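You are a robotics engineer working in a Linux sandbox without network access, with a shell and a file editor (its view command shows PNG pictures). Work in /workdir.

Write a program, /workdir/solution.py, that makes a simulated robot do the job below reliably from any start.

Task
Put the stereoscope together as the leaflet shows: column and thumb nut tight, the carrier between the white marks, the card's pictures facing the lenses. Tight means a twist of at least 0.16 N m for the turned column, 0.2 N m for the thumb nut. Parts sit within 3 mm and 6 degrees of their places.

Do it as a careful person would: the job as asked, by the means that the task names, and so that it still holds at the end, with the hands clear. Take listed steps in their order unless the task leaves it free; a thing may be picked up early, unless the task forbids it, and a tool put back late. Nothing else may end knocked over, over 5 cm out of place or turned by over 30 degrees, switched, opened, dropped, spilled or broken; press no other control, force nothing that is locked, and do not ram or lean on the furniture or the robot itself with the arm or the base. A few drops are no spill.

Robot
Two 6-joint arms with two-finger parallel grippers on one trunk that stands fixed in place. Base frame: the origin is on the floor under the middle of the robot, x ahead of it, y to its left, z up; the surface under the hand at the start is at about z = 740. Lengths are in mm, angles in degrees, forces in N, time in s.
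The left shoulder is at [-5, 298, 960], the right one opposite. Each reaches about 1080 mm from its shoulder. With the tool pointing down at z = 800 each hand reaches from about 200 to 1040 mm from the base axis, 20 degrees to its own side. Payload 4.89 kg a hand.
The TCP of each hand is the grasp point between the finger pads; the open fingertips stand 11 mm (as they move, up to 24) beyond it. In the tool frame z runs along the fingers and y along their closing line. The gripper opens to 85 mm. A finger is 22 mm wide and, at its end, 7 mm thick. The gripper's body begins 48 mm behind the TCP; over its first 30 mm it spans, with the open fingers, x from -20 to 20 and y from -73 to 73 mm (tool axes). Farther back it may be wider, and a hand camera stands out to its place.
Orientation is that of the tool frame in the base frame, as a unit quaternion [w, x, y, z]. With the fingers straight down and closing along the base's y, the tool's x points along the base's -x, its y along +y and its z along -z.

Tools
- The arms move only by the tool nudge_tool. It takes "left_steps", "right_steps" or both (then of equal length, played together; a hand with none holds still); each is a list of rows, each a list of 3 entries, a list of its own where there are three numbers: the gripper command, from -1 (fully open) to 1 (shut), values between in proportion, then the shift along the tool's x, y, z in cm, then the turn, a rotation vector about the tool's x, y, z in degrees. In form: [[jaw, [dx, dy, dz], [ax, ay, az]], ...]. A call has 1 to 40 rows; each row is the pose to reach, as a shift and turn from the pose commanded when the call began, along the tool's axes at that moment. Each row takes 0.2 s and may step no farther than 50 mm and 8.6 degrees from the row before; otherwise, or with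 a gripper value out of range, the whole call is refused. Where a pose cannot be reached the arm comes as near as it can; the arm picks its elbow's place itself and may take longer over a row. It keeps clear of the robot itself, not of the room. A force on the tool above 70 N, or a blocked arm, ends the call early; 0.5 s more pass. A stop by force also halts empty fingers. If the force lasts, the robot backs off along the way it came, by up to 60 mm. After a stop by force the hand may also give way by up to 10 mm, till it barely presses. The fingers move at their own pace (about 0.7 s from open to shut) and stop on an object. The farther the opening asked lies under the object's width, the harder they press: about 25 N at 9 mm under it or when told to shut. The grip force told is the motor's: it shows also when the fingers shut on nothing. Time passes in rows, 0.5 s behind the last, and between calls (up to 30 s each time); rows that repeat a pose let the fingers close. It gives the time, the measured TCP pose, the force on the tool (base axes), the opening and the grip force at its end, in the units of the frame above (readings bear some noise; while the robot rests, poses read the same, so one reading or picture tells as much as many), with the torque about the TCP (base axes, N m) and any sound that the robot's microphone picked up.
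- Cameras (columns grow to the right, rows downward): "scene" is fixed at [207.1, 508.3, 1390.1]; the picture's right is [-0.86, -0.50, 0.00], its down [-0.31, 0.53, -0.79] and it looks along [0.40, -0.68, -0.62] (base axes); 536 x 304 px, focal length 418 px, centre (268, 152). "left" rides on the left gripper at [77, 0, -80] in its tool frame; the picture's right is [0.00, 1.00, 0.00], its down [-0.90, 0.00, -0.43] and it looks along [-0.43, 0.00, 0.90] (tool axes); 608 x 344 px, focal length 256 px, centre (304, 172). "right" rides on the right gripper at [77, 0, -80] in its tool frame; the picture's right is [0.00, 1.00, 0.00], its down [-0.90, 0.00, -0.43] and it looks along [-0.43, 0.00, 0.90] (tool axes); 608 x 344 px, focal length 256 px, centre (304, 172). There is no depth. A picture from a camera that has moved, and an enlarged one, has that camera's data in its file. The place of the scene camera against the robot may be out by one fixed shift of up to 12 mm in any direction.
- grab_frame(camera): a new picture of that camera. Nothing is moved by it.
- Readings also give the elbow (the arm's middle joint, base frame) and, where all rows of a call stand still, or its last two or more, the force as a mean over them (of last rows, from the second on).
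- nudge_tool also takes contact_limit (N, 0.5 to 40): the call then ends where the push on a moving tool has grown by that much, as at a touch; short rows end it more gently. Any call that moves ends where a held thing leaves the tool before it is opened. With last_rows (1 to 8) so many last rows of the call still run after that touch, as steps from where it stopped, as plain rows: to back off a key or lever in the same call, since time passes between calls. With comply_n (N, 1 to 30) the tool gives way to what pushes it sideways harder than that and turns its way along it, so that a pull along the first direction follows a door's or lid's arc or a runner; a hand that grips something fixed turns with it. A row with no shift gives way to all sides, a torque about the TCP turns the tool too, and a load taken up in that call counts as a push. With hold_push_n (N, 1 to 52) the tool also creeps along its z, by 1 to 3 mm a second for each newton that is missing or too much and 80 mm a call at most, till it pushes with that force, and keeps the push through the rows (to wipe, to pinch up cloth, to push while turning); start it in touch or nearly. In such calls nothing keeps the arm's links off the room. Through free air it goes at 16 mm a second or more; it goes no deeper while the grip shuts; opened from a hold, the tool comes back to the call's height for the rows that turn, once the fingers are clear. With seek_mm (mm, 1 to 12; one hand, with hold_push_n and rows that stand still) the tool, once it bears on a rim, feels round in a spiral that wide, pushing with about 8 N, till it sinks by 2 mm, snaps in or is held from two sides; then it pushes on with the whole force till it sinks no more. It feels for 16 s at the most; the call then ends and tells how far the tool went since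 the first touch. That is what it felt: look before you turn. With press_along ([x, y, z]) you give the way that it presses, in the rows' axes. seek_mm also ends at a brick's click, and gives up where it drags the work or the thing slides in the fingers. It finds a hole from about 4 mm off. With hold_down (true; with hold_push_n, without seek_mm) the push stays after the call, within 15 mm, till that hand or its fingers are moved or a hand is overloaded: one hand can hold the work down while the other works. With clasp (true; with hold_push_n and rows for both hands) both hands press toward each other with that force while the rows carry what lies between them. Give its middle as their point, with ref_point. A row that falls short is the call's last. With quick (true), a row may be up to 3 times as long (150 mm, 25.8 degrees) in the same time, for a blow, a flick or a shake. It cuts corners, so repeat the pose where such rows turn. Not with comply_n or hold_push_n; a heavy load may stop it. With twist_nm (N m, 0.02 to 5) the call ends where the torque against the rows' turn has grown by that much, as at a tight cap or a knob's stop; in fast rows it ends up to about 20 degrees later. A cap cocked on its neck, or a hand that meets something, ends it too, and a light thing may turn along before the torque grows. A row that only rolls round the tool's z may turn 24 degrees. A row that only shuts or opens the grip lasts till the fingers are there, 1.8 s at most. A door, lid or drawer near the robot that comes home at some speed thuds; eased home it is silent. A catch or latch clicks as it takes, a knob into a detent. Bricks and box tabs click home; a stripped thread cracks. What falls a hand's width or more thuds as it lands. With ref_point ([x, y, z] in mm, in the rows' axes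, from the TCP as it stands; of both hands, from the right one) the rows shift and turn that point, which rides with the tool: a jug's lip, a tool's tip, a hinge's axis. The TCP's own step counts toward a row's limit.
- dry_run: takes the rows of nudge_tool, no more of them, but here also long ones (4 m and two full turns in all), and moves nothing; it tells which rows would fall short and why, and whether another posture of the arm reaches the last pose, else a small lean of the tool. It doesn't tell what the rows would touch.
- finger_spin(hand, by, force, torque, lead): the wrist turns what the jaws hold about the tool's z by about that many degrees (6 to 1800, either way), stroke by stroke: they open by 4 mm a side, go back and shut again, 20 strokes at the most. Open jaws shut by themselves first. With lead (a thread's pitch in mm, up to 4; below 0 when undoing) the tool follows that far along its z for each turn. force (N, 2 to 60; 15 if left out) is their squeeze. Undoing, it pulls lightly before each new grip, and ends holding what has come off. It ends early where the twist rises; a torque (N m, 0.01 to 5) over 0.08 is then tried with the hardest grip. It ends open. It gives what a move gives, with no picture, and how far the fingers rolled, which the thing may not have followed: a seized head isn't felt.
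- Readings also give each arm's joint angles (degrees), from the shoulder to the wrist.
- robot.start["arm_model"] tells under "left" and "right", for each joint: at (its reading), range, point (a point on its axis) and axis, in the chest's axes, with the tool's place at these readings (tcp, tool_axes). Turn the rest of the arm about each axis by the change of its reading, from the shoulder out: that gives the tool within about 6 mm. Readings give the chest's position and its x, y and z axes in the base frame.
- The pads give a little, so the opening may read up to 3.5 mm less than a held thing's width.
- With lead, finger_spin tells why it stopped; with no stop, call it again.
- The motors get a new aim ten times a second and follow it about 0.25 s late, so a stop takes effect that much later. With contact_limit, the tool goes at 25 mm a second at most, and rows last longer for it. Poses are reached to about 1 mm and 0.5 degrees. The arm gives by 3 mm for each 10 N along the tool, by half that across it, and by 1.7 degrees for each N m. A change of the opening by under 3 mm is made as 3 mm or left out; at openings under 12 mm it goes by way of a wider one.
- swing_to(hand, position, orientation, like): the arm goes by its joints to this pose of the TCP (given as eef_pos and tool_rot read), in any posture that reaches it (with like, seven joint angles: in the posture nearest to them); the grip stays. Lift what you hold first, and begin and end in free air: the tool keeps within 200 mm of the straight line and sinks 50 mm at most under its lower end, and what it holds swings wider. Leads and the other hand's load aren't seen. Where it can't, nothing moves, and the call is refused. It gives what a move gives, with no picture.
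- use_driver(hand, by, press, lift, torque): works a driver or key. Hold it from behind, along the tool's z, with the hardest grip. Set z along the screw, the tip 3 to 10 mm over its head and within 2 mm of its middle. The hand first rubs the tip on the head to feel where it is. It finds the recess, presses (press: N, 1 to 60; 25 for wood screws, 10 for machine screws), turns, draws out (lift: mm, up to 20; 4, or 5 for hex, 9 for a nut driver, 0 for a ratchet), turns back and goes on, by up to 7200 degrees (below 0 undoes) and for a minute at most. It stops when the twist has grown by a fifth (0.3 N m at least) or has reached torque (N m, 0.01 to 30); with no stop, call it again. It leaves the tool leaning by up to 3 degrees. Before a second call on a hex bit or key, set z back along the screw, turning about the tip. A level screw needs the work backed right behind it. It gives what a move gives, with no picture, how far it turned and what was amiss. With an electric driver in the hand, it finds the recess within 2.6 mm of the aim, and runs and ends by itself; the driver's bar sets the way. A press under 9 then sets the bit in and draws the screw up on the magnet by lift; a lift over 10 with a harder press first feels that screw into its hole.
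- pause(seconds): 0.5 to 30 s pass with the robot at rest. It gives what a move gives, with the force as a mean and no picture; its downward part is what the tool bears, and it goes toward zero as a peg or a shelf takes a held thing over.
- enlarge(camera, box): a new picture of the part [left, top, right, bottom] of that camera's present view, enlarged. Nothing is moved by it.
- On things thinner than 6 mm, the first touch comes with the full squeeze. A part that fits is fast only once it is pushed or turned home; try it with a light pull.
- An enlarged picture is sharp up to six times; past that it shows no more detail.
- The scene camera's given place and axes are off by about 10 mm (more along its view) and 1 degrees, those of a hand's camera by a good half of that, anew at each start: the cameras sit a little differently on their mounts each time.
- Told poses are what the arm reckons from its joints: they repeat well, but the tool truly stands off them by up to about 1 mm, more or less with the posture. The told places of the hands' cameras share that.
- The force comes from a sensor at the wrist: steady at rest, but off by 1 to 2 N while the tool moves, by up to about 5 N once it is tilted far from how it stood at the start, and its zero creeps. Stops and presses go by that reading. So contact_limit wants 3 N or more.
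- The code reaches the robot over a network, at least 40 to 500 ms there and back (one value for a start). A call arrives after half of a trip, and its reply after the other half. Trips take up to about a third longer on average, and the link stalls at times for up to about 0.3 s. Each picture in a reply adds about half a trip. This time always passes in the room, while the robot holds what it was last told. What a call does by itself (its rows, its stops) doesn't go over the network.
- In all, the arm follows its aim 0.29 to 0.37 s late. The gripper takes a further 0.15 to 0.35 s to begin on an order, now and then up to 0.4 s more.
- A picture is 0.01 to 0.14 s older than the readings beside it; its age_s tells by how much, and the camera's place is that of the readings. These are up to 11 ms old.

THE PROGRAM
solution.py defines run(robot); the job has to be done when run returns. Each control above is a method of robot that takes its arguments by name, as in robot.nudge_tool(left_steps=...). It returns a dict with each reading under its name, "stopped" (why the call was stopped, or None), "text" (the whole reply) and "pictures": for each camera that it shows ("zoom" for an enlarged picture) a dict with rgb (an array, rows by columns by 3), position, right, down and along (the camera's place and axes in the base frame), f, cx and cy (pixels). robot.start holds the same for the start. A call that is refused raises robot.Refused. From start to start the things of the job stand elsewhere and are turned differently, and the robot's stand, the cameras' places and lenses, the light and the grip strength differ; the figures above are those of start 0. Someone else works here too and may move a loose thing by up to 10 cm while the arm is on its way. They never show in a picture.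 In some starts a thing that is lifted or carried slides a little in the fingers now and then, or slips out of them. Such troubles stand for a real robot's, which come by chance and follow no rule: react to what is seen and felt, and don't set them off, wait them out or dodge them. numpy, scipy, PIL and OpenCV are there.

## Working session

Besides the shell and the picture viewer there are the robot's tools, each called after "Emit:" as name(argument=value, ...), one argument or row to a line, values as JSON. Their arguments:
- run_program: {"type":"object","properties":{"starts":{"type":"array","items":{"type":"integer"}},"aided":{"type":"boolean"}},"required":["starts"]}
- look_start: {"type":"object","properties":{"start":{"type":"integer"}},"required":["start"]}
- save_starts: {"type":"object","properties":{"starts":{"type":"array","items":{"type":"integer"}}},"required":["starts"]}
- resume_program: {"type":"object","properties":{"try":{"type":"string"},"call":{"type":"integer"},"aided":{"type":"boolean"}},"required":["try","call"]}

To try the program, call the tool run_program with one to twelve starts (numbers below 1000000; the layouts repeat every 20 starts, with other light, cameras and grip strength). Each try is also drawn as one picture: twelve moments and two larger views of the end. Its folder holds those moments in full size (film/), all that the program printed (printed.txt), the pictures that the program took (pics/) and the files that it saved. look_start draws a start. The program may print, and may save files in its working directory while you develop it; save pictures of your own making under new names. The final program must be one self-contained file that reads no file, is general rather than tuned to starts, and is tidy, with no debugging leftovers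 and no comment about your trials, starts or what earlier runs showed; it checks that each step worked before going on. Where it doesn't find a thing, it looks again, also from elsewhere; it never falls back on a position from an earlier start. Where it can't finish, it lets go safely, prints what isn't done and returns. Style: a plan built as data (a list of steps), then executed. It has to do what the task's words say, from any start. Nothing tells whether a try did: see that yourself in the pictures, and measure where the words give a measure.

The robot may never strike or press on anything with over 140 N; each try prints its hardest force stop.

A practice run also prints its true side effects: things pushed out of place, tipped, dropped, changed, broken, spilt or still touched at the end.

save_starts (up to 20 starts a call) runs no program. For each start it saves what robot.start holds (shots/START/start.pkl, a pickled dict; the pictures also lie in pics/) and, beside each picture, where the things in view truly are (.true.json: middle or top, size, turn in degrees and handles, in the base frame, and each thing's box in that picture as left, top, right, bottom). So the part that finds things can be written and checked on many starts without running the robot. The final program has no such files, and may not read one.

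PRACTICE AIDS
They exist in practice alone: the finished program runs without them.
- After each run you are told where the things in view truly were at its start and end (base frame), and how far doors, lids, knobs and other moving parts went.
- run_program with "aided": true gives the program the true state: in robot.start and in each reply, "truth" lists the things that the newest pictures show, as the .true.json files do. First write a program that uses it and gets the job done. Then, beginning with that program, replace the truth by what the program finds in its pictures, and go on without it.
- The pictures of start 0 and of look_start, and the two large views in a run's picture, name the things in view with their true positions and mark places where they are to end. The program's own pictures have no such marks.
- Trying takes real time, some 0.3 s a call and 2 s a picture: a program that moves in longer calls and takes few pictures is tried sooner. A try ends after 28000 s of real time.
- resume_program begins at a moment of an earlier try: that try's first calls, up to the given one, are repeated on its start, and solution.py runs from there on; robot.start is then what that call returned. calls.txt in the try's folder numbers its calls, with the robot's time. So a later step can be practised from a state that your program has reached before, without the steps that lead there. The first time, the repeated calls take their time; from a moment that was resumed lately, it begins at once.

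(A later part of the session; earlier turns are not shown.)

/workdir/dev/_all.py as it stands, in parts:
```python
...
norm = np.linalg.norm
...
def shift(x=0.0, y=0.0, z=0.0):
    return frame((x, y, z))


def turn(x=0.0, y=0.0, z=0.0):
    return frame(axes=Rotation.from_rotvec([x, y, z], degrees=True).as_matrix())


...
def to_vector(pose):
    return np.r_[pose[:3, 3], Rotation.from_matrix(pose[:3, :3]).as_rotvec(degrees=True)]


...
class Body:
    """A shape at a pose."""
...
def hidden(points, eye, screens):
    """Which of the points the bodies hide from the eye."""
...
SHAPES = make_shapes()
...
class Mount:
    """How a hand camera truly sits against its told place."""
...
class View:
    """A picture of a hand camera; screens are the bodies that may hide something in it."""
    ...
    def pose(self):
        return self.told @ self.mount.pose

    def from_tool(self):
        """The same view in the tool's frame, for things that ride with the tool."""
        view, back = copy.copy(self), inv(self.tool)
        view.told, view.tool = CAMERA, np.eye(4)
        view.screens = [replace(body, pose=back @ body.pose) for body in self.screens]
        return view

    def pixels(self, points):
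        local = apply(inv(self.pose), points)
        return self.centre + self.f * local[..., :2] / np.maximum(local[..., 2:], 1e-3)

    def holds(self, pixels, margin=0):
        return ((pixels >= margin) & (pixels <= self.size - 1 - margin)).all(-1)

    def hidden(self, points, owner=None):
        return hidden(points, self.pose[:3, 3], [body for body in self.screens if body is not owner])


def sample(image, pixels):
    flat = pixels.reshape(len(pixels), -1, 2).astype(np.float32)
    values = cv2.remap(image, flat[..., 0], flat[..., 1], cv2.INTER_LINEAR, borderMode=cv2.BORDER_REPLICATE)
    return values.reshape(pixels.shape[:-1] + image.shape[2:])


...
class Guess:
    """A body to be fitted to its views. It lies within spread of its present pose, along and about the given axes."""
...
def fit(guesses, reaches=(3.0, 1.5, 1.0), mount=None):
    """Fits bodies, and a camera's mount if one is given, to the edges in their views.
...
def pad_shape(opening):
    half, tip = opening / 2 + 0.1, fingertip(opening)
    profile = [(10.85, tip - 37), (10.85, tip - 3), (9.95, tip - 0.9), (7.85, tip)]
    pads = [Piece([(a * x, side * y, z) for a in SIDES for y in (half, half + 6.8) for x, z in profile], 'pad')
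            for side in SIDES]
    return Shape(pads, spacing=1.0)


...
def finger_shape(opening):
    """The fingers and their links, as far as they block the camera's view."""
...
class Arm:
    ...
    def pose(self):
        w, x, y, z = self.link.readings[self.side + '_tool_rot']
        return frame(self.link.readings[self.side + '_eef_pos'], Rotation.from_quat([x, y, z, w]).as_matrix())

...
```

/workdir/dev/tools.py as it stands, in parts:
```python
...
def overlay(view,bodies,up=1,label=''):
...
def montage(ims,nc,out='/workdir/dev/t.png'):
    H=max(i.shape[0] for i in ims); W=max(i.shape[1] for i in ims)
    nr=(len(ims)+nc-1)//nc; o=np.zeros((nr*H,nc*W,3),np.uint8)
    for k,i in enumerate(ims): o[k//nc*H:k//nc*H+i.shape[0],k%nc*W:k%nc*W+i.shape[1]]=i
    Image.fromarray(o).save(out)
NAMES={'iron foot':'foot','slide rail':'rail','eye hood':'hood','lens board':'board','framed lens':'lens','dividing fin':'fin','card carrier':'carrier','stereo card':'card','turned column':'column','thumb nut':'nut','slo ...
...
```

Emit:
run_program(
  starts=[30,31,32,33,34,35,36,37,38,39],
  aided=true,
)

```text
start 30: the program ran to its end; ended at 33 s after 23 calls; force stops 0; side effects: none; picture: runs/022_start30/film.png
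truly, at the start (base frame, mm): iron foot middle [738.0, -246.0, 759.0], turned -177.0 degrees; slide rail middle [891.0, -138.0, 751.0], turned 90.0 degrees; eye hood middle [533.0, 117.0, 771.0], turned 32.0 degrees; lens board middle [659.0, -22.0, 777.0], turned -84.0 degrees; framed lens middle [731.0, -384.0, 779.0], turned 2.0 degrees; framed lens middle [735.0, -474.0, 779.0], turned 2.0 degrees; dividing fin middle [609.0, -131.0, 770.0], turned 166.0 degrees; card carrier middle [778.0, 55.0, 769.0], turned -1.0 degrees; stereo card middle [803.0, -426.0, 790.0], turned 2.0 degrees; turned column middle [585.0, -260.0, 799.0], turned -75.0 degrees; thumb nut middle [519.0, -308.0, 747.0], turned -112.0 degrees; new wheel middle [655.0, 325.0, 764.0], turned -90.0 degrees; peg board middle [730.0, 325.0, 752.0], turned -90.0 degrees; corroded wheel middle [805.0, 325.0, 764.0], turned -90.0 degrees
truly, at the end (base frame, mm): iron foot middle [738.0, -246.0, 759.0], turned -177.0 degrees; slide rail middle [891.0, -138.0, 751.0], turned 90.0 degrees; eye hood middle [533.0, 117.0, 771.0], turned 32.0 degrees; lens board middle [659.0, -22.0, 777.0], turned -84.0 degrees; framed lens middle [731.0, -384.0, 779.0], turned 2.0 degrees; framed lens middle [735.0, -474.0, 779.0], turned 2.0 degrees; dividing fin middle [609.0, -131.0, 770.0], turned 166.0 degrees; card carrier middle [778.0, 55.0, 769.0], turned -1.0 degrees; stereo card middle [803.0, -426.0, 790.0], turned 2.0 degrees; turned column middle [585.0, -260.0, 799.0], turned -75.0 degrees; thumb nut middle [519.0, -308.0, 747.0], turned -112.0 degrees
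[0.723475601755756, 0.7262833189883763] [ 5.3   0.44  4.3   0.2   0.46 -0.43]
33.0

start 31: the program ran to its end; ended at 34 s after 23 calls; force stops 0; side effects: none; picture: runs/022_start31/film.png
truly, at the start (base frame, mm): iron foot middle [740.0, -193.0, 759.0], turned 5.0 degrees; slide rail middle [877.0, -184.0, 751.0], turned -90.0 degrees; eye hood middle [497.0, -4.0, 771.0], turned 44.0 degrees; lens board middle [759.0, 31.0, 777.0], turned 31.0 degrees; framed lens middle [725.0, -374.0, 779.0], turned 7.0 degrees; framed lens middle [736.0, -463.0, 779.0], turned 7.0 degrees; dividing fin middle [571.0, -102.0, 770.0], turned -88.0 degrees; card carrier middle [858.0, 116.0, 769.0], turned 6.0 degrees; stereo card middle [800.0, -410.0, 790.0], turned 7.0 degrees; turned column middle [604.0, -297.0, 799.0], turned -93.0 degrees; thumb nut middle [510.0, -345.0, 747.0], turned -54.0 degrees; new wheel middle [655.0, 325.0, 764.0], turned -90.0 degrees; slotted holder middle [765.0, -414.0, 748.0], turned -83.0 degrees
truly, at the end (base frame, mm): iron foot middle [740.0, -193.0, 759.0], turned 5.0 degrees; slide rail middle [877.0, -184.0, 751.0], turned -90.0 degrees; eye hood middle [497.0, -4.0, 771.0], turned 44.0 degrees; lens board middle [759.0, 31.0, 777.0], turned 31.0 degrees; framed lens middle [725.0, -374.0, 779.0], turned 7.0 degrees; framed lens middle [736.0, -463.0, 779.0], turned 7.0 degrees; dividing fin middle [571.0, -102.0, 770.0], turned -88.0 degrees; card carrier middle [858.0, 116.0, 769.0], turned 6.0 degrees; stereo card middle [800.0, -410.0, 790.0], turned 7.0 degrees; turned column middle [604.0, -297.0, 799.0], turned -93.0 degrees; thumb nut middle [510.0, -345.0, 747.0], turned -54.0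 degrees
[0.724560431122146, 0.6692864145579754] [  2.16  -0.64 -13.5    0.4    0.36   0.03]
33.6

start 32: the program ran to its end; ended at 38 s after 23 calls; force stops 0; side effects: none; picture: runs/022_start32/film.png
truly, at the start (base frame, mm): iron foot middle [478.0, -221.0, 759.0], turned 145.0 degrees; slide rail middle [799.0, -226.0, 751.0], turned -89.0 degrees; eye hood middle [684.0, -193.0, 771.0], turned 27.0 degrees; lens board middle [611.0, -66.0, 777.0], turned -94.0 degrees; framed lens middle [684.0, -468.0, 779.0], turned 10.0 degrees; framed lens middle [700.0, -557.0, 779.0], turned 10.0 degrees; dividing fin middle [519.0, 72.0, 770.0], turned -153.0 degrees; card carrier middle [758.0, 80.0, 769.0], turned 149.0 degrees; stereo card middle [761.0, -501.0, 790.0], turned 10.0 degrees; turned column middle [658.0, -346.0, 756.0], turned -19.0 degrees; thumb nut middle [555.0, -468.0, 747.0], turned -115.0 degrees; new wheel middle [555.0, 275.0, 764.0], turned -90.0 degrees; peg board middle [630.0, 275.0, 752.0], turned -90.0 degrees; corroded wheel middle [705.0, 275.0, 764.0], turned -90.0 degrees; slotted holder middle [726.0, -506.0, 748.0], turned -80.0 degrees
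truly, at the end (base frame, mm): iron foot middle [478.0, -221.0, 759.0], turned 145.0 degrees; slide rail middle [799.0, -226.0, 751.0], turned -89.0 degrees; eye hood middle [684.0, -193.0, 771.0], turned 27.0 degrees; lens board middle [611.0, -66.0, 777.0], turned -94.0 degrees; framed lens middle [684.0, -468.0, 779.0], turned 10.0 degrees; framed lens middle [700.0, -557.0, 779.0], turned 10.0 degrees; dividing fin middle [519.0, 72.0, 770.0], turned -153.0 degrees; card carrier middle [758.0, 80.0, 769.0], turned 149.0 degrees; stereo card middle [761.0, -501.0, 790.0], turned 10.0 degrees; turned column middle [658.0, -346.0, 756.0], turned -19.0 degrees; thumb nut middle [555.0, -468.0, 747.0], turned -115.0 degrees; knurled nut middle [610.0, 452.0, 831.0], turned -90.0 degrees; escape wheel middle [601.0, 487.0, 805.0], turned -90.0 degrees; dial bridge middle [610.0, 540.0, 830.0], turned -90.0 degrees; new wheel middle [555.0, 275.0, 764.0], turned -90.0 degrees; third wheel middle [616.0, 516.0, 798.0], turned -90.0 degrees
[0.7191607180102366, 0.7215148288181903] [ 6.68 -1.08 -4.55  0.43 -0.03  0.37]
37.2

start 33: the program ran to its end; ended at 39 s after 23 calls; force stops 0; side effects: none; picture: runs/022_start33/film.png
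truly, at the start (base frame, mm): iron foot middle [616.0, -187.0, 759.0], turned -32.0 degrees; slide rail middle [879.0, -254.0, 751.0], turned -93.0 degrees; eye hood middle [523.0, 9.0, 771.0], turned -147.0 degrees; lens board middle [668.0, 162.0, 777.0], turned -73.0 degrees; framed lens middle [746.0, -388.0, 779.0], turned -6.0 degrees; framed lens middle [736.0, -477.0, 779.0], turned -6.0 degrees; dividing fin middle [778.0, -82.0, 770.0], turned 24.0 degrees; card carrier middle [744.0, 38.0, 769.0], turned 108.0 degrees; stereo card middle [811.0, -441.0, 790.0], turned -6.0 degrees; turned column middle [603.0, -309.0, 799.0], turned -90.0 degrees; thumb nut middle [609.0, -413.0, 747.0], turned -115.0 degrees; slotted holder middle [776.0, -437.0, 748.0], turned -96.0 degrees
truly, at the end (base frame, mm): iron foot middle [616.0, -187.0, 759.0], turned -32.0 degrees; slide rail middle [879.0, -254.0, 751.0], turned -93.0 degrees; eye hood middle [523.0, 9.0, 771.0], turned -147.0 degrees; lens board middle [668.0, 162.0, 777.0], turned -73.0 degrees; framed lens middle [746.0, -388.0, 779.0], turned -6.0 degrees; framed lens middle [736.0, -477.0, 779.0], turned -6.0 degrees; dividing fin middle [778.0, -82.0, 770.0], turned 24.0 degrees; card carrier middle [744.0, 38.0, 769.0], turned 108.0 degrees; stereo card middle [811.0, -441.0, 790.0], turned -6.0 degrees; turned column middle [603.0, -309.0, 799.0], turned -90.0 degrees; thumb nut middle [609.0, -413.0, 747.0], turned -115.0 degrees
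[0.7315422349841363, 0.7975668141066945] [ 3.11 -0.99  9.57  0.16 -0.27  0.48]
38.1

start 34: the program ran to its end; ended at 36 s after 23 calls; force stops 0; side effects: none; picture: runs/022_start34/film.png
truly, at the start (base frame, mm): iron foot middle [583.0, -163.0, 759.0], turned -106.0 degrees; slide rail middle [772.0, -257.0, 751.0], turned 88.0 degrees; eye hood middle [547.0, 94.0, 771.0], turned -173.0 degrees; lens board middle [810.0, 144.0, 777.0], turned -142.0 degrees; framed lens middle [634.0, -339.0, 779.0], turned -17.0 degrees; framed lens middle [607.0, -425.0, 779.0], turned -17.0 degrees; dividing fin middle [565.0, -24.0, 770.0], turned -120.0 degrees; card carrier middle [715.0, 51.0, 769.0], turned -7.0 degrees; stereo card middle [688.0, -403.0, 790.0], turned -17.0 degrees; turned column middle [462.0, -187.0, 799.0], turned -60.0 degrees; thumb nut middle [528.0, -369.0, 747.0], turned 35.0 degrees; new wheel middle [555.0, 325.0, 764.0], turned -90.0 degrees; slotted holder middle [654.0, -392.0, 748.0], turned -107.0 degrees; peg board middle [630.0, 325.0, 752.0], turned -90.0 degrees; corroded wheel middle [705.0, 325.0, 764.0], turned -90.0 degrees
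truly, at the end (base frame, mm): iron foot middle [583.0, -163.0, 759.0], turned -106.0 degrees; slide rail middle [772.0, -257.0, 751.0], turned 88.0 degrees; eye hood middle [547.0, 94.0, 771.0], turned -173.0 degrees; lens board middle [810.0, 144.0, 777.0], turned -142.0 degrees; framed lens middle [634.0, -339.0, 779.0], turned -17.0 degrees; framed lens middle [607.0, -425.0, 779.0], turned -17.0 degrees; dividing fin middle [565.0, -24.0, 770.0], turned -120.0 degrees; card carrier middle [715.0, 51.0, 769.0], turned -7.0 degrees; stereo card middle [688.0, -403.0, 790.0], turned -17.0 degrees; turned column middle [462.0, -187.0, 799.0], turned -60.0 degrees; thumb nut middle [528.0, -369.0, 747.0], turned 35.0 degrees; knurled nut middle [610.0, 502.0, 831.0], turned -90.0 degrees; new wheel middle [555.0, 325.0, 764.0], turned -90.0 degrees; escape wheel middle [601.0, 537.0, 805.0], turned -90.0 degrees; dial bridge middle [610.0, 590.0, 830.0], turned -90.0 degrees
[0.3175543583358959, 0.5148420764566962] [ 3.16 -0.5   3.84  0.18 -0.22 -0.43]
35.9

start 35: the program ran to its end; ended at 38 s after 23 calls; force stops 0; side effects: none; picture: runs/022_start35/film.png
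truly, at the start (base frame, mm): iron foot middle [761.0, -244.0, 759.0], turned -111.0 degrees; slide rail middle [895.0, -194.0, 751.0], turned -88.0 degrees; eye hood middle [652.0, 49.0, 771.0], turned -35.0 degrees; lens board middle [549.0, -53.0, 777.0], turned -87.0 degrees; framed lens middle [781.0, -419.0, 779.0], turned 3.0 degrees; framed lens middle [786.0, -509.0, 779.0], turned 3.0 degrees; dividing fin middle [772.0, -41.0, 770.0], turned -41.0 degrees; card carrier middle [832.0, 94.0, 769.0], turned -2.0 degrees; stereo card middle [854.0, -460.0, 790.0], turned 3.0 degrees; turned column middle [612.0, -241.0, 799.0], turned -120.0 degrees; thumb nut middle [662.0, -387.0, 747.0], turned -78.0 degrees; new wheel middle [655.0, 325.0, 764.0], turned -90.0 degrees
truly, at the end (base frame, mm): iron foot middle [761.0, -244.0, 759.0], turned -111.0 degrees; slide rail middle [895.0, -194.0, 751.0], turned -88.0 degrees; eye hood middle [652.0, 49.0, 771.0], turned -35.0 degrees; lens board middle [549.0, -53.0, 777.0], turned -87.0 degrees; framed lens middle [781.0, -419.0, 779.0], turned 3.0 degrees; framed lens middle [786.0, -509.0, 779.0], turned 3.0 degrees; dividing fin middle [772.0, -41.0, 770.0], turned -41.0 degrees; card carrier middle [832.0, 94.0, 769.0], turned -2.0 degrees; stereo card middle [854.0, -460.0, 790.0], turned 3.0 degrees; turned column middle [612.0, -241.0, 799.0], turned -120.0 degrees; thumb nut middle [662.0, -387.0, 747.0], turned -78.0 degrees
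[0.627490838090623, 0.7302586094322642] [-0.71  3.67  6.67  0.34 -0.31 -0.5 ]
37.5

start 36: the program ran to its end; ended at 30 s after 23 calls; force stops 0; side effects: none; picture: runs/022_start36/film.png
truly, at the start (base frame, mm): iron foot middle [524.0, -159.0, 759.0], turned 44.0 degrees; slide rail middle [787.0, -256.0, 751.0], turned -88.0 degrees; eye hood middle [698.0, -234.0, 771.0], turned -175.0 degrees; lens board middle [537.0, 158.0, 777.0], turned -145.0 degrees; framed lens middle [657.0, -381.0, 779.0], turned 0.0 degrees; framed lens middle [657.0, -471.0, 779.0], turned 0.0 degrees; dividing fin middle [828.0, -23.0, 770.0], turned -9.0 degrees; card carrier middle [709.0, 135.0, 769.0], turned 27.0 degrees; stereo card middle [727.0, -426.0, 790.0], turned 0.0 degrees; turned column middle [540.0, -332.0, 756.0], turned -37.0 degrees; thumb nut middle [448.0, -376.0, 747.0], turned -126.0 degrees; new wheel middle [555.0, 325.0, 764.0], turned -90.0 degrees; peg board middle [630.0, 325.0, 752.0], turned -90.0 degrees; corroded wheel middle [705.0, 325.0, 764.0], turned -90.0 degrees; slotted holder middle [692.0, -426.0, 748.0], turned -90.0 degrees
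truly, at the end (base frame, mm): iron foot middle [524.0, -159.0, 759.0], turned 44.0 degrees; slide rail middle [787.0, -256.0, 751.0], turned -88.0 degrees; eye hood middle [698.0, -234.0, 771.0], turned -175.0 degrees; lens board middle [537.0, 158.0, 777.0], turned -145.0 degrees; framed lens middle [657.0, -381.0, 779.0], turned 0.0 degrees; framed lens middle [657.0, -471.0, 779.0], turned 0.0 degrees; dividing fin middle [828.0, -23.0, 770.0], turned -9.0 degrees; card carrier middle [709.0, 135.0, 769.0], turned 27.0 degrees; stereo card middle [727.0, -426.0, 790.0], turned 0.0 degrees; turned column middle [540.0, -332.0, 756.0], turned -37.0 degrees; thumb nut middle [448.0, -376.0, 747.0], turned -126.0 degrees; new wheel middle [555.0, 325.0, 764.0], turned -90.0 degrees
[0.5211129001757879, 0.5256289934755627] [ 1.93 -2.81 -2.84  0.04  0.25  0.34]
30.1

start 37: the program crashed; ended at 4 s after 1 calls; force stops 0; side effects: none; picture: runs/022_start37/film.png
truly, at the start (base frame, mm): iron foot middle [644.0, -289.0, 759.0], turned -86.0 degrees; slide rail middle [816.0, -264.0, 751.0], turned -89.0 degrees; eye hood middle [523.0, -100.0, 771.0], turned 2.0 degrees; lens board middle [495.0, -308.0, 777.0], turned -129.0 degrees; framed lens middle [666.0, -509.0, 779.0], turned 5.0 degrees; framed lens middle [674.0, -599.0, 779.0], turned 5.0 degrees; dividing fin middle [646.0, -117.0, 770.0], turned 71.0 degrees; card carrier middle [730.0, 43.0, 769.0], turned 64.0 degrees; stereo card middle [740.0, -548.0, 790.0], turned 5.0 degrees; turned column middle [580.0, -405.0, 799.0], turned -114.0 degrees; thumb nut middle [600.0, -527.0, 747.0], turned -124.0 degrees; slotted holder middle [705.0, -551.0, 748.0], turned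 -85.0 degrees; new wheel middle [605.0, 225.0, 764.0], turned -90.0 degrees; peg board middle [680.0, 225.0, 752.0], turned -90.0 degrees; corroded wheel middle [755.0, 225.0, 764.0], turned -90.0 degrees
truly, at the end (base frame, mm): iron foot middle [644.0, -289.0, 759.0], turned -86.0 degrees; slide rail middle [816.0, -264.0, 751.0], turned -89.0 degrees; eye hood middle [523.0, -100.0, 771.0], turned 2.0 degrees; lens board middle [495.0, -308.0, 777.0], turned -129.0 degrees; framed lens middle [666.0, -509.0, 779.0], turned 5.0 degrees; framed lens middle [674.0, -599.0, 779.0], turned 5.0 degrees; dividing fin middle [646.0, -117.0, 770.0], turned 71.0 degrees; card carrier middle [730.0, 43.0, 769.0], turned 64.0 degrees; stereo card middle [740.0, -548.0, 790.0], turned 5.0 degrees; turned column middle [580.0, -405.0, 799.0], turned -114.0 degrees; thumb nut middle [600.0, -527.0, 747.0], turned -124.0 degrees; slotted holder middle [705.0, -551.0, 748.0], turned -85.0 degrees; knurled nut middle [660.0, 402.0, 831.0], turned -90.0 degrees; dial bridge middle [660.0, 490.0, 830.0], turned -90.0 degrees; escape wheel middle [651.0, 437.0, 805.0], turned -90.0 degrees; third wheel middle [666.0, 466.0, 798.0], turned -90.0 degrees
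Traceback (most recent call last):
  File "solution.py", line 1196, in run
    b.travel(R,shift(450,-350,1100)@DOWN); print(b.calibrate(R),to_vector(R.mount.pose))
    ~~~~~~~~^^^^^^^^^^^^^^^^^^^^^^^^^^^^^
  File "solution.py", line 984, in travel
    self.follow(arm, self.room.route(arm, goal))
    ~~~~~~~~~~~^^^^^^^^^^^^^^^^^^^^^^^^^^^^^^^^^
  File "solution.py", line 975, in follow
    raise Trouble(f'there is no free way for the {arm.side} arm')
<run_path>.Trouble: there is no free way for the right arm

start 38: the program ran to its end; ended at 33 s after 23 calls; force stops 0; side effects: none; picture: runs/022_start38/film.png
truly, at the start (base frame, mm): iron foot middle [698.0, -171.0, 759.0], turned -4.0 degrees; slide rail middle [864.0, -261.0, 751.0], turned -95.0 degrees; eye hood middle [606.0, -7.0, 771.0], turned 45.0 degrees; lens board middle [596.0, 112.0, 777.0], turned -62.0 degrees; framed lens middle [719.0, -392.0, 779.0], turned 1.0 degrees; framed lens middle [720.0, -482.0, 779.0], turned 1.0 degrees; dividing fin middle [694.0, -21.0, 770.0], turned 103.0 degrees; card carrier middle [819.0, 81.0, 769.0], turned 2.0 degrees; stereo card middle [790.0, -436.0, 790.0], turned 1.0 degrees; turned column middle [565.0, -194.0, 756.0], turned -79.0 degrees; thumb nut middle [591.0, -378.0, 747.0], turned -62.0 degrees; new wheel middle [655.0, 325.0, 764.0], turned -90.0 degrees; peg board middle [730.0, 325.0, 752.0], turned -90.0 degrees
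truly, at the end (base frame, mm): iron foot middle [698.0, -171.0, 759.0], turned -4.0 degrees; slide rail middle [864.0, -261.0, 751.0], turned -95.0 degrees; eye hood middle [606.0, -7.0, 771.0], turned 45.0 degrees; lens board middle [596.0, 112.0, 777.0], turned -62.0 degrees; framed lens middle [719.0, -392.0, 779.0], turned 1.0 degrees; framed lens middle [720.0, -482.0, 779.0], turned 1.0 degrees; dividing fin middle [694.0, -21.0, 770.0], turned 103.0 degrees; card carrier middle [819.0, 81.0, 769.0], turned 2.0 degrees; stereo card middle [790.0, -436.0, 790.0], turned 1.0 degrees; turned column middle [565.0, -194.0, 756.0], turned -79.0 degrees; thumb nut middle [591.0, -378.0, 747.0], turned -62.0 degrees
[0.8025014737483951, 0.7939153977029213] [-1.78 -0.61 12.67  0.5   0.06  0.08]
33.0

start 39: the program ran to its end; ended at 37 s after 23 calls; force stops 0; side effects: none; picture: runs/022_start39/film.png
truly, at the start (base frame, mm): iron foot middle [506.0, -184.0, 759.0], turned -103.0 degrees; slide rail middle [785.0, -213.0, 751.0], turned -85.0 degrees; eye hood middle [800.0, 211.0, 771.0], turned -113.0 degrees; lens board middle [571.0, 21.0, 777.0], turned 178.0 degrees; framed lens middle [627.0, -324.0, 779.0], turned 10.0 degrees; framed lens middle [642.0, -412.0, 779.0], turned 10.0 degrees; dividing fin middle [438.0, -302.0, 770.0], turned -46.0 degrees; card carrier middle [727.0, 42.0, 769.0], turned -48.0 degrees; stereo card middle [704.0, -356.0, 790.0], turned 10.0 degrees; turned column middle [532.0, -314.0, 799.0], turned -102.0 degrees; thumb nut middle [528.0, -408.0, 747.0], turned -125.0 degrees; slotted holder middle [669.0, -362.0, 748.0], turned -80.0 degrees; new wheel middle [555.0, 325.0, 764.0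], turned -90.0 degrees
truly, at the end (base frame, mm): iron foot middle [506.0, -184.0, 759.0], turned -103.0 degrees; slide rail middle [785.0, -213.0, 751.0], turned -85.0 degrees; eye hood middle [800.0, 211.0, 771.0], turned -113.0 degrees; lens board middle [571.0, 21.0, 777.0], turned 178.0 degrees; framed lens middle [627.0, -324.0, 779.0], turned 10.0 degrees; framed lens middle [642.0, -412.0, 779.0], turned 10.0 degrees; dividing fin middle [438.0, -302.0, 770.0], turned -46.0 degrees; card carrier middle [727.0, 42.0, 769.0], turned -48.0 degrees; stereo card middle [704.0, -356.0, 790.0], turned 10.0 degrees; turned column middle [532.0, -314.0, 799.0], turned -102.0 degrees; thumb nut middle [528.0, -408.0, 747.0], turned -125.0 degrees; new wheel middle [555.0, 325.0, 764.0], turned -90.0 degrees
[0.7573283836060732, 0.7281866685664331] [ 5.22  4.86 -5.92  0.37  0.15  0.38]
36.0
```

```bash
cd /workdir; ls runs | tail -22 | tr '\n' ' '; ls runs/021_start23 runs/021_start23/pics; cat runs/021_start23/calls.txt | cut -c1-150 | head -12
```

```text
019_start1 020_start1 021_start20 021_start21 021_start22 021_start23 021_start24 021_start25 021_start26 021_start27 021_start28 021_start29 022_start30 022_start31 022_start32 022_start33 022_start34 022_start35 022_start36 022_start37 022_start38 022_start39 runs/021_start23:
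calls.txt
film
film.png
pics
printed.txt
solution.py
survey.pkl
tcps.pkl

runs/021_start23/pics:
000_left.json
000_left.png
000_right.json
000_right.png
000_scene.json
000_scene.png
005_zoom.json
005_zoom.png
007_zoom.json
007_zoom.png
011_right.json
011_right.png
013_right.json
013_right.png
015_right.json
015_right.png
018_right.json
018_right.png
020_right.json
020_right.png
023_right.json
023_right.png
025_right.json
025_right.png
028_right.json
028_right.png
1 2.8 s nudge_tool
2 4.6 s nudge_tool
3 6.4 s nudge_tool
4 6.6 s enlarge
5 8.4 s nudge_tool
6 8.6 s enlarge
7 11.0 s nudge_tool
8 12.4 s nudge_tool
9 12.6 s grab_frame
10 15.1 s nudge_tool
11 15.3 s grab_frame
12 17.2 s nudge_tool
```

```bash
cd /workdir; cat >> dev/tools.py <<'E'
def loadpic(path):
    d=json.load(open(path+'.json')); d['rgb']=np.array(Image.open(path+'.png').convert('RGB')); return d
def survey_dir(s): return sorted(glob.glob(f'/workdir/runs/*_start{s}/survey.pkl'))[-1].rsplit('/',1)[0]
def pad_guesses(s,mount):
    d=survey_dir(s); T=pickle.load(open(d+'/tcps.pkl','rb')); out=[]
    for (k,(side,tool,op,m)),f in zip(sorted(T.items()),sorted(glob.glob(d+'/pics/*_zoom.png'))):
        p=json.load(open(f[:-4]+'.json')); p={a:b for a,b in p.items()}; p['rgb']=np.array(Image.open(f).convert('RGB'))
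        v=View(p,tool[:3,3],mount).from_tool(); out.append(Guess(Body(pad_shape(op),np.eye(4)),[v],(0.02,0.05,0.05,0.02,0.02,0.02)))
    return out
E
cat runs/021_start23/pics/005_zoom.json; cat > /tmp/a.py <<'E'
exec(open('/workdir/dev/tools.py').read())
ims=[]
for s in (23,26,34,36):
    m=Mount(); m.pose=pickle.load(open(survey_dir(s)+'/survey.pkl','rb'))['mount']
    for g in pad_guesses(s,m): ims.append(overlay(g.views[0],[g.body],label=str(s)))
montage(ims,2)
E
python3 /tmp/a.py
```

```text
{"position": [373.7, -349.7, 1180.0], "right": [0.0002, 1.0, 0.0009], "down": [0.9023, -0.0005, 0.4312], "along": [0.4312, 0.0007, -0.9023], "f": 651.0, "cx": 324.4, "cy": -56.1, "age_s": 0.038}
```

View /workdir/dev/t.png

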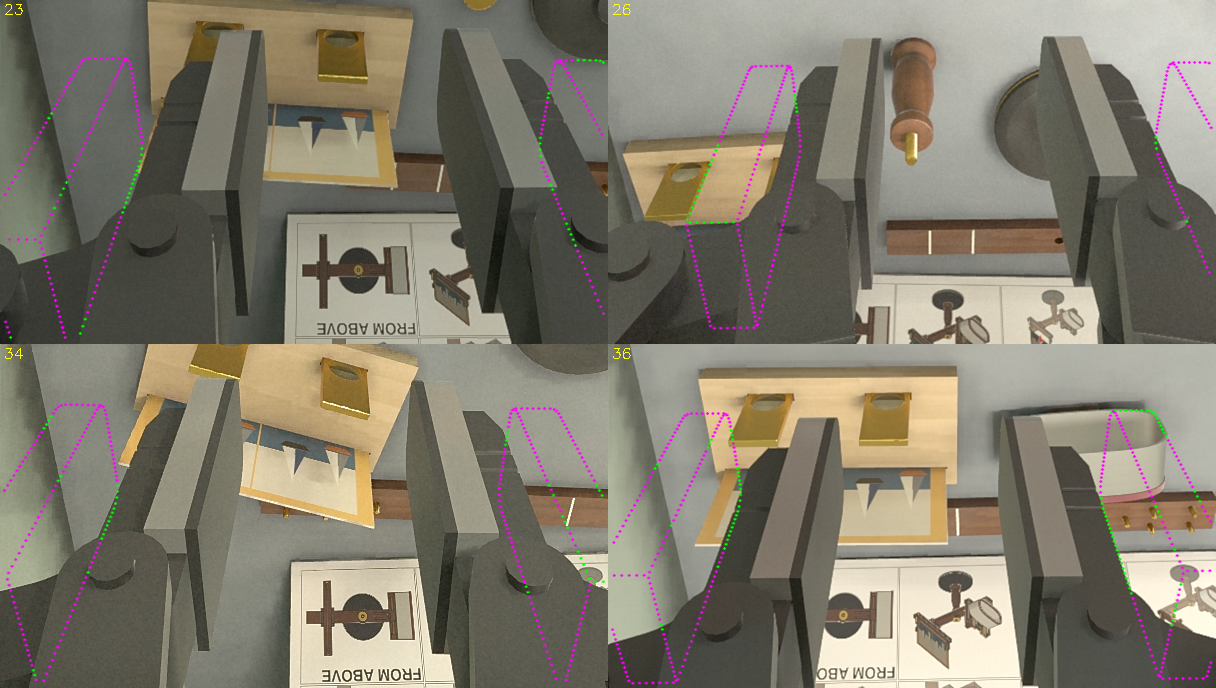

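```bash
cd /workdir; python3 - <<'E'
import re
s=open('dev/tools.py').read()
s=s[:s.index('def pad_guesses')]+'''def pad_guesses(s,mount):
    d=survey_dir(s); side,tool,op70,m=pickle.load(open(d+'/tcps.pkl','rb'))[0]; out=[]
    for op,f in zip((op70-40,op70),sorted(glob.glob(d+'/pics/*_zoom.png'))):
        v=View(loadpic(f[:-4]),tool[:3,3],mount).from_tool(); out.append(Guess(Body(pad_shape(op),np.eye(4)),[v],(0.02,0.05,0.05,0.02,0.02,0.02)))
    return out
SURVEYS=[s for s in range(20,40) if s!=37]
'''
open('dev/tools.py','w').write(s)
E
cat > /tmp/a.py <<'E'
exec(open('/workdir/dev/tools.py').read())
ims=[]
for s in (23,26,34,36):
    m=Mount(); m.pose=pickle.load(open(survey_dir(s)+'/survey.pkl','rb'))['mount']
    for g in pad_guesses(s,m): ims.append(overlay(g.views[0],[g.body],label=str(s)))
montage(ims,2)
print([pickle.load(open(survey_dir(s)+'/tcps.pkl','rb'))[0][2] for s in SURVEYS])
E
python3 /tmp/a.py
```

```text
[70.4, 70.0, 70.0, 70.3, 69.6, 70.3, 70.0, 70.1, 69.5, 69.6, 69.9, 69.9, 70.0, 70.0, 69.9, 70.3, 69.5, 70.0, 70.3]
```

View /workdir/dev/t.png

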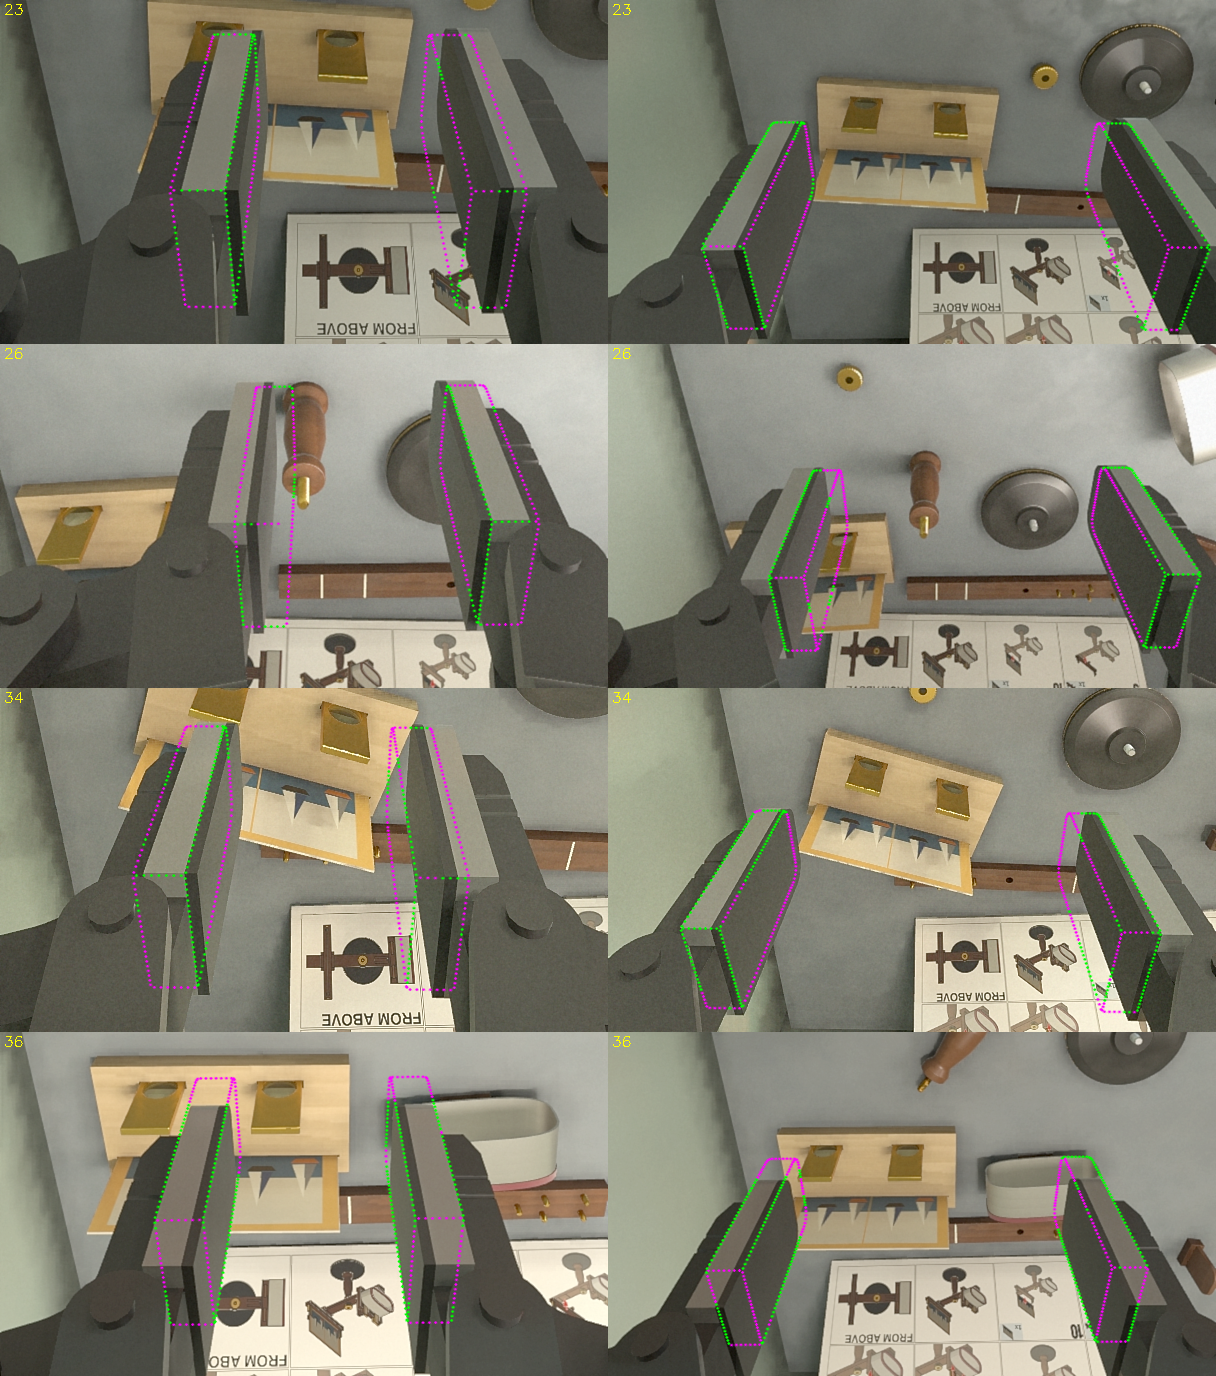

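```bash
cd /workdir; cat > /tmp/a.py <<'E'
exec(open('/workdir/dev/tools.py').read())
import time
out={}
for s in SURVEYS:
    m=Mount(); G=pad_guesses(s,m); res=[]; t=time.time()
    for st in sorted(itertools.product((0,-6,6,-12,12),(0,-6,6),(0,-11,11)),key=norm):
        m.pose=shift(*st)
        for g in G: g.body.pose=np.eye(4)
        r=fit(G,(7,4,2.5,1.5,0.8),m); res.append((round(np.mean(r),2),st,m.pose))
    best=max(res,key=lambda r:r[0]); good=[norm(r[2][:3,3]-best[2][:3,3])<1 for r in res]
    print(s,best[0],to_vector(best[2]),'hits',sum(good),'first',good.index(True),'best wrong',max([r[0] for r,g in zip(res,good) if not g]),round(time.time()-t,1)); out[s]=best[2]
pickle.dump(out,open('/workdir/dev/mounts.pkl','wb'))
E
python3 /tmp/a.py
```

```text
20 0.79 [-7.21  1.22  2.63  0.25 -0.25 -0.19] hits 6 first 3 best wrong 0.62 4.5
21 0.71 [ 4.81 -1.69 -0.38 -0.02 -0.25 -0.07] hits 5 first 4 best wrong 0.59 5.1
22 0.74 [0.89 1.08 0.19 0.13 0.05 0.  ] hits 6 first 0 best wrong 0.54 4.6
23 0.77 [-5.37  3.18 12.62  0.52  0.26  0.42] hits 3 first 18 best wrong 0.52 5.5
24 0.68 [  0.27  -2.11 -13.17   0.05  -0.47  -0.02] hits 6 first 0 best wrong 0.36 4.7
25 0.69 [-2.97  0.2  -7.36 -0.13  0.16  0.08] hits 5 first 0 best wrong 0.61 4.9
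26 0.71 [-6.41  0.38  0.39  0.64  0.42  0.44] hits 6 first 3 best wrong 0.42 6.8
27 0.78 [ 2.52  2.23 14.13  0.37  0.16 -0.03] hits 3 first 10 best wrong 0.55 6.4
28 0.75 [-3.75  4.85  3.86  0.57 -0.23 -0.07] hits 5 first 3 best wrong 0.48 6.8
29 0.68 [ 4.14 -5.21 -8.89  0.29  0.02  0.01] hits 5 first 0 best wrong 0.42 6.4
30 0.73 [ 5.25  0.42  4.35  0.19  0.48 -0.45] hits 5 first 4 best wrong 0.46 7.6
31 0.7 [  2.17  -0.63 -13.45   0.4    0.36   0.03] hits 5 first 0 best wrong 0.68 6.3
32 0.72 [ 6.75 -1.07 -4.5   0.43 -0.06  0.4 ] hits 8 first 4 best wrong 0.41 4.6
33 0.76 [ 3.13 -0.98  9.57  0.18 -0.29  0.49] hits 5 first 10 best wrong 0.47 4.9
34 0.77 [ 1.03  2.2   8.8   0.68 -0.58 -0.4 ] hits 3 first 10 best wrong 0.53 4.5
35 0.68 [-0.7   3.67  6.72  0.33 -0.32 -0.5 ] hits 4 first 0 best wrong 0.36 5.0
36 0.81 [ 1.94 -5.42  4.07  0.56  0.2   0.26] hits 4 first 1 best wrong 0.49 4.6
38 0.8 [-1.76 -0.56 12.58  0.55  0.05  0.09] hits 2 first 10 best wrong 0.53 5.1
39 0.74 [ 5.28  4.83 -5.8   0.34  0.13  0.4 ] hits 8 first 0 best wrong 0.64 5.6
```

```bash
cd /workdir; cat >> dev/tools.py <<'E'
NAMES['leaflet']='leaflet'
def truebody(t):
    k=NAMES[t['name']]; s=SHAPES[k]
    T=shift(*t['centre'])@turn(z=t['yaw']+(90 if k in('holder','leaflet') else 0))
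    if t['tilt']>45 and k=='column': T=T@turn(y=t['tilt'])
    return Body(s,T@shift(*-s.middle),kind=k)
def survey(s):
    d=pickle.load(open(survey_dir(s)+'/survey.pkl','rb')); m=Mount(); m.pose=pickle.load(open('/workdir/dev/mounts.pkl','rb'))[s]
    V=[View(p,p['tcp'],m) for p in d['pics']]
    for v,p in zip(V,d['pics']): v.screens=[Body(finger_shape(round(p['opening'])),v.tool)]
    return V,d
E
cat > /tmp/a.py <<'E'
exec(open('/workdir/dev/tools.py').read())
for s in SURVEYS:
    V,d=survey(s); json.dump(d['truth'],open(f'/workdir/dev/truth{s%20}.json','w'))
    print(s,[(t['name'][:7],[int(c) for c in t['centre']],[int(c) for c in t['size']],int(t['yaw'])) for t in d['truth'] if t['name'] not in NAMES and max(t['size'])>100 or t['name']=='leaflet'])
V,d=survey(26); B=[truebody(t) for t in d['truth'] if t['name'] in NAMES]
montage([overlay(v,B)[::-1,::-1] for v in V],2)
E
python3 /tmp/a.py
```

```text
20 [('leaflet', [966, -239, 873], [420, 193, 265], -90), ('dial br', [610, 590, 830], [200, 54, 16], -90), ('peg boa', [630, 325, 752], [90, 210, 24], -90)]
21 [('peg boa', [730, 325, 752], [90, 210, 24], -90), ('leaflet', [1050, -244, 873], [420, 193, 265], -91)]
22 [('leaflet', [1064, -137, 873], [420, 193, 265], -92), ('peg boa', [730, 325, 752], [90, 210, 24], -90)]
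23 [('peg boa', [630, 325, 752], [90, 210, 24], -90), ('dial br', [610, 590, 830], [200, 54, 16], -90), ('leaflet', [946, -177, 873], [420, 193, 265], -91)]
24 [('peg boa', [680, 275, 752], [90, 210, 24], -90), ('leaflet', [998, -167, 873], [420, 193, 265], -89), ('dial br', [660, 540, 830], [200, 54, 16], -90)]
25 [('peg boa', [630, 225, 752], [90, 210, 24], -90), ('leaflet', [955, -309, 873], [420, 193, 265], -94), ('dial br', [610, 490, 830], [200, 54, 16], -90)]
26 [('peg boa', [730, 275, 752], [90, 210, 24], -90), ('leaflet', [1033, -291, 873], [420, 193, 265], -92)]
27 [('peg boa', [630, 325, 752], [90, 210, 24], -90), ('leaflet', [962, -182, 873], [420, 193, 265], -91), ('dial br', [610, 590, 830], [200, 54, 16], -90)]
28 [('leaflet', [1063, -184, 873], [420, 193, 265], -88), ('peg boa', [730, 325, 752], [90, 210, 24], -90)]
29 [('peg boa', [730, 325, 752], [90, 210, 24], -90), ('leaflet', [1054, -171, 873], [420, 193, 265], -92)]
30 [('peg boa', [730, 325, 752], [90, 210, 24], -90), ('leaflet', [1039, -179, 873], [420, 193, 265], -87)]
31 [('leaflet', [1030, -202, 873], [420, 193, 265], -92), ('peg boa', [730, 325, 752], [90, 210, 24], -90)]
32 [('peg boa', [630, 275, 752], [90, 210, 24], -90), ('dial br', [610, 540, 830], [200, 54, 16], -90), ('leaflet', [955, -272, 873], [420, 193, 265], -94)]
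33 [('leaflet', [1050, -221, 873], [420, 193, 265], -90), ('peg boa', [730, 325, 752], [90, 210, 24], -90)]
34 [('peg boa', [630, 325, 752], [90, 210, 24], -90), ('dial br', [610, 590, 830], [200, 54, 16], -90), ('leaflet', [930, -168, 873], [420, 193, 265], -87)]
35 [('leaflet', [1062, -248, 873], [420, 193, 265], -88), ('peg boa', [730, 325, 752], [90, 210, 24], -90)]
36 [('peg boa', [630, 325, 752], [90, 210, 24], -90), ('leaflet', [933, -274, 873], [420, 193, 265], -88), ('dial br', [610, 590, 830], [200, 54, 16], -90)]
38 [('peg boa', [730, 325, 752], [90, 210, 24], -90), ('leaflet', [1031, -169, 873], [420, 193, 265], -87)]
39 [('leaflet', [958, -186, 873], [420, 193, 265], -93), ('dial br', [610, 590, 830], [200, 54, 16], -90), ('peg boa', [630, 325, 752], [90, 210, 24], -90)]
```

View /workdir/dev/t.png

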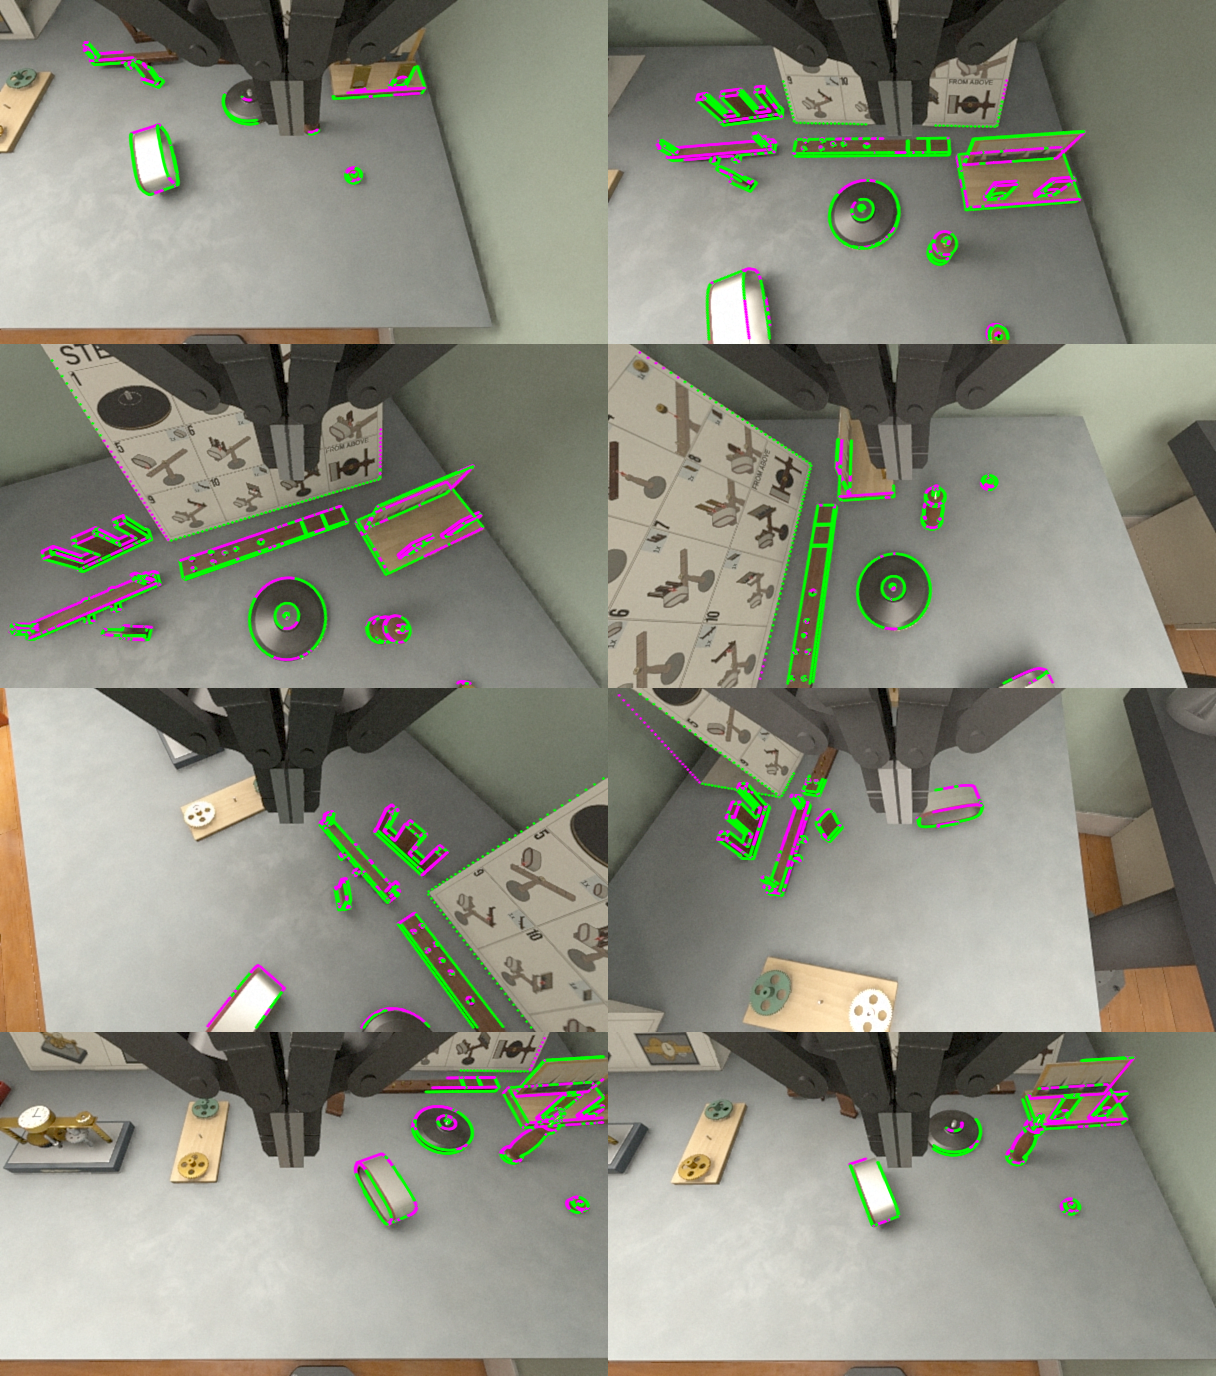

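```bash
cd /workdir; cat > /tmp/a.py <<'E'
exec(open('/workdir/dev/tools.py').read())
xs,ys=np.arange(1250,200,-3.),np.arange(650,-760,-3.)
P=np.stack(np.meshgrid(xs,ys,indexing='ij')+(np.full((len(xs),len(ys)),740.),),-1) if isinstance(np.meshgrid(xs,ys),tuple) else None
ims=[]
for s in (20,25,26,31,32,39):
    V,d=survey(s); acc=np.zeros(P.shape); w=np.zeros(P.shape[:2])
    for v in V:
        px=v.pixels(P); ok=v.holds(px)&~v.hidden(P.reshape(-1,3)).reshape(w.shape); ww=ok/norm(P-v.pose[:3,3],axis=-1)**4
        acc+=sample(v.rgb,px)*ww[...,None]; w+=ww
    im=(acc/(w[...,None]+1e-20)).astype(np.uint8).copy()
    for x in range(300,1250,100): cv2.putText(im,str(x),(0,int((1250-x)/3)+3),0,.3,(255,255,0)); im[int((1250-x)/3),::8]=255
    for y in range(-700,650,100): cv2.putText(im,str(y),(int((650-y)/3)-10,345),0,.3,(255,255,0)); im[::8,int((650-y)/3)]=255
    ims.append(im)
montage(ims,3)
E
python3 /tmp/a.py
```

```text
(no output)
```

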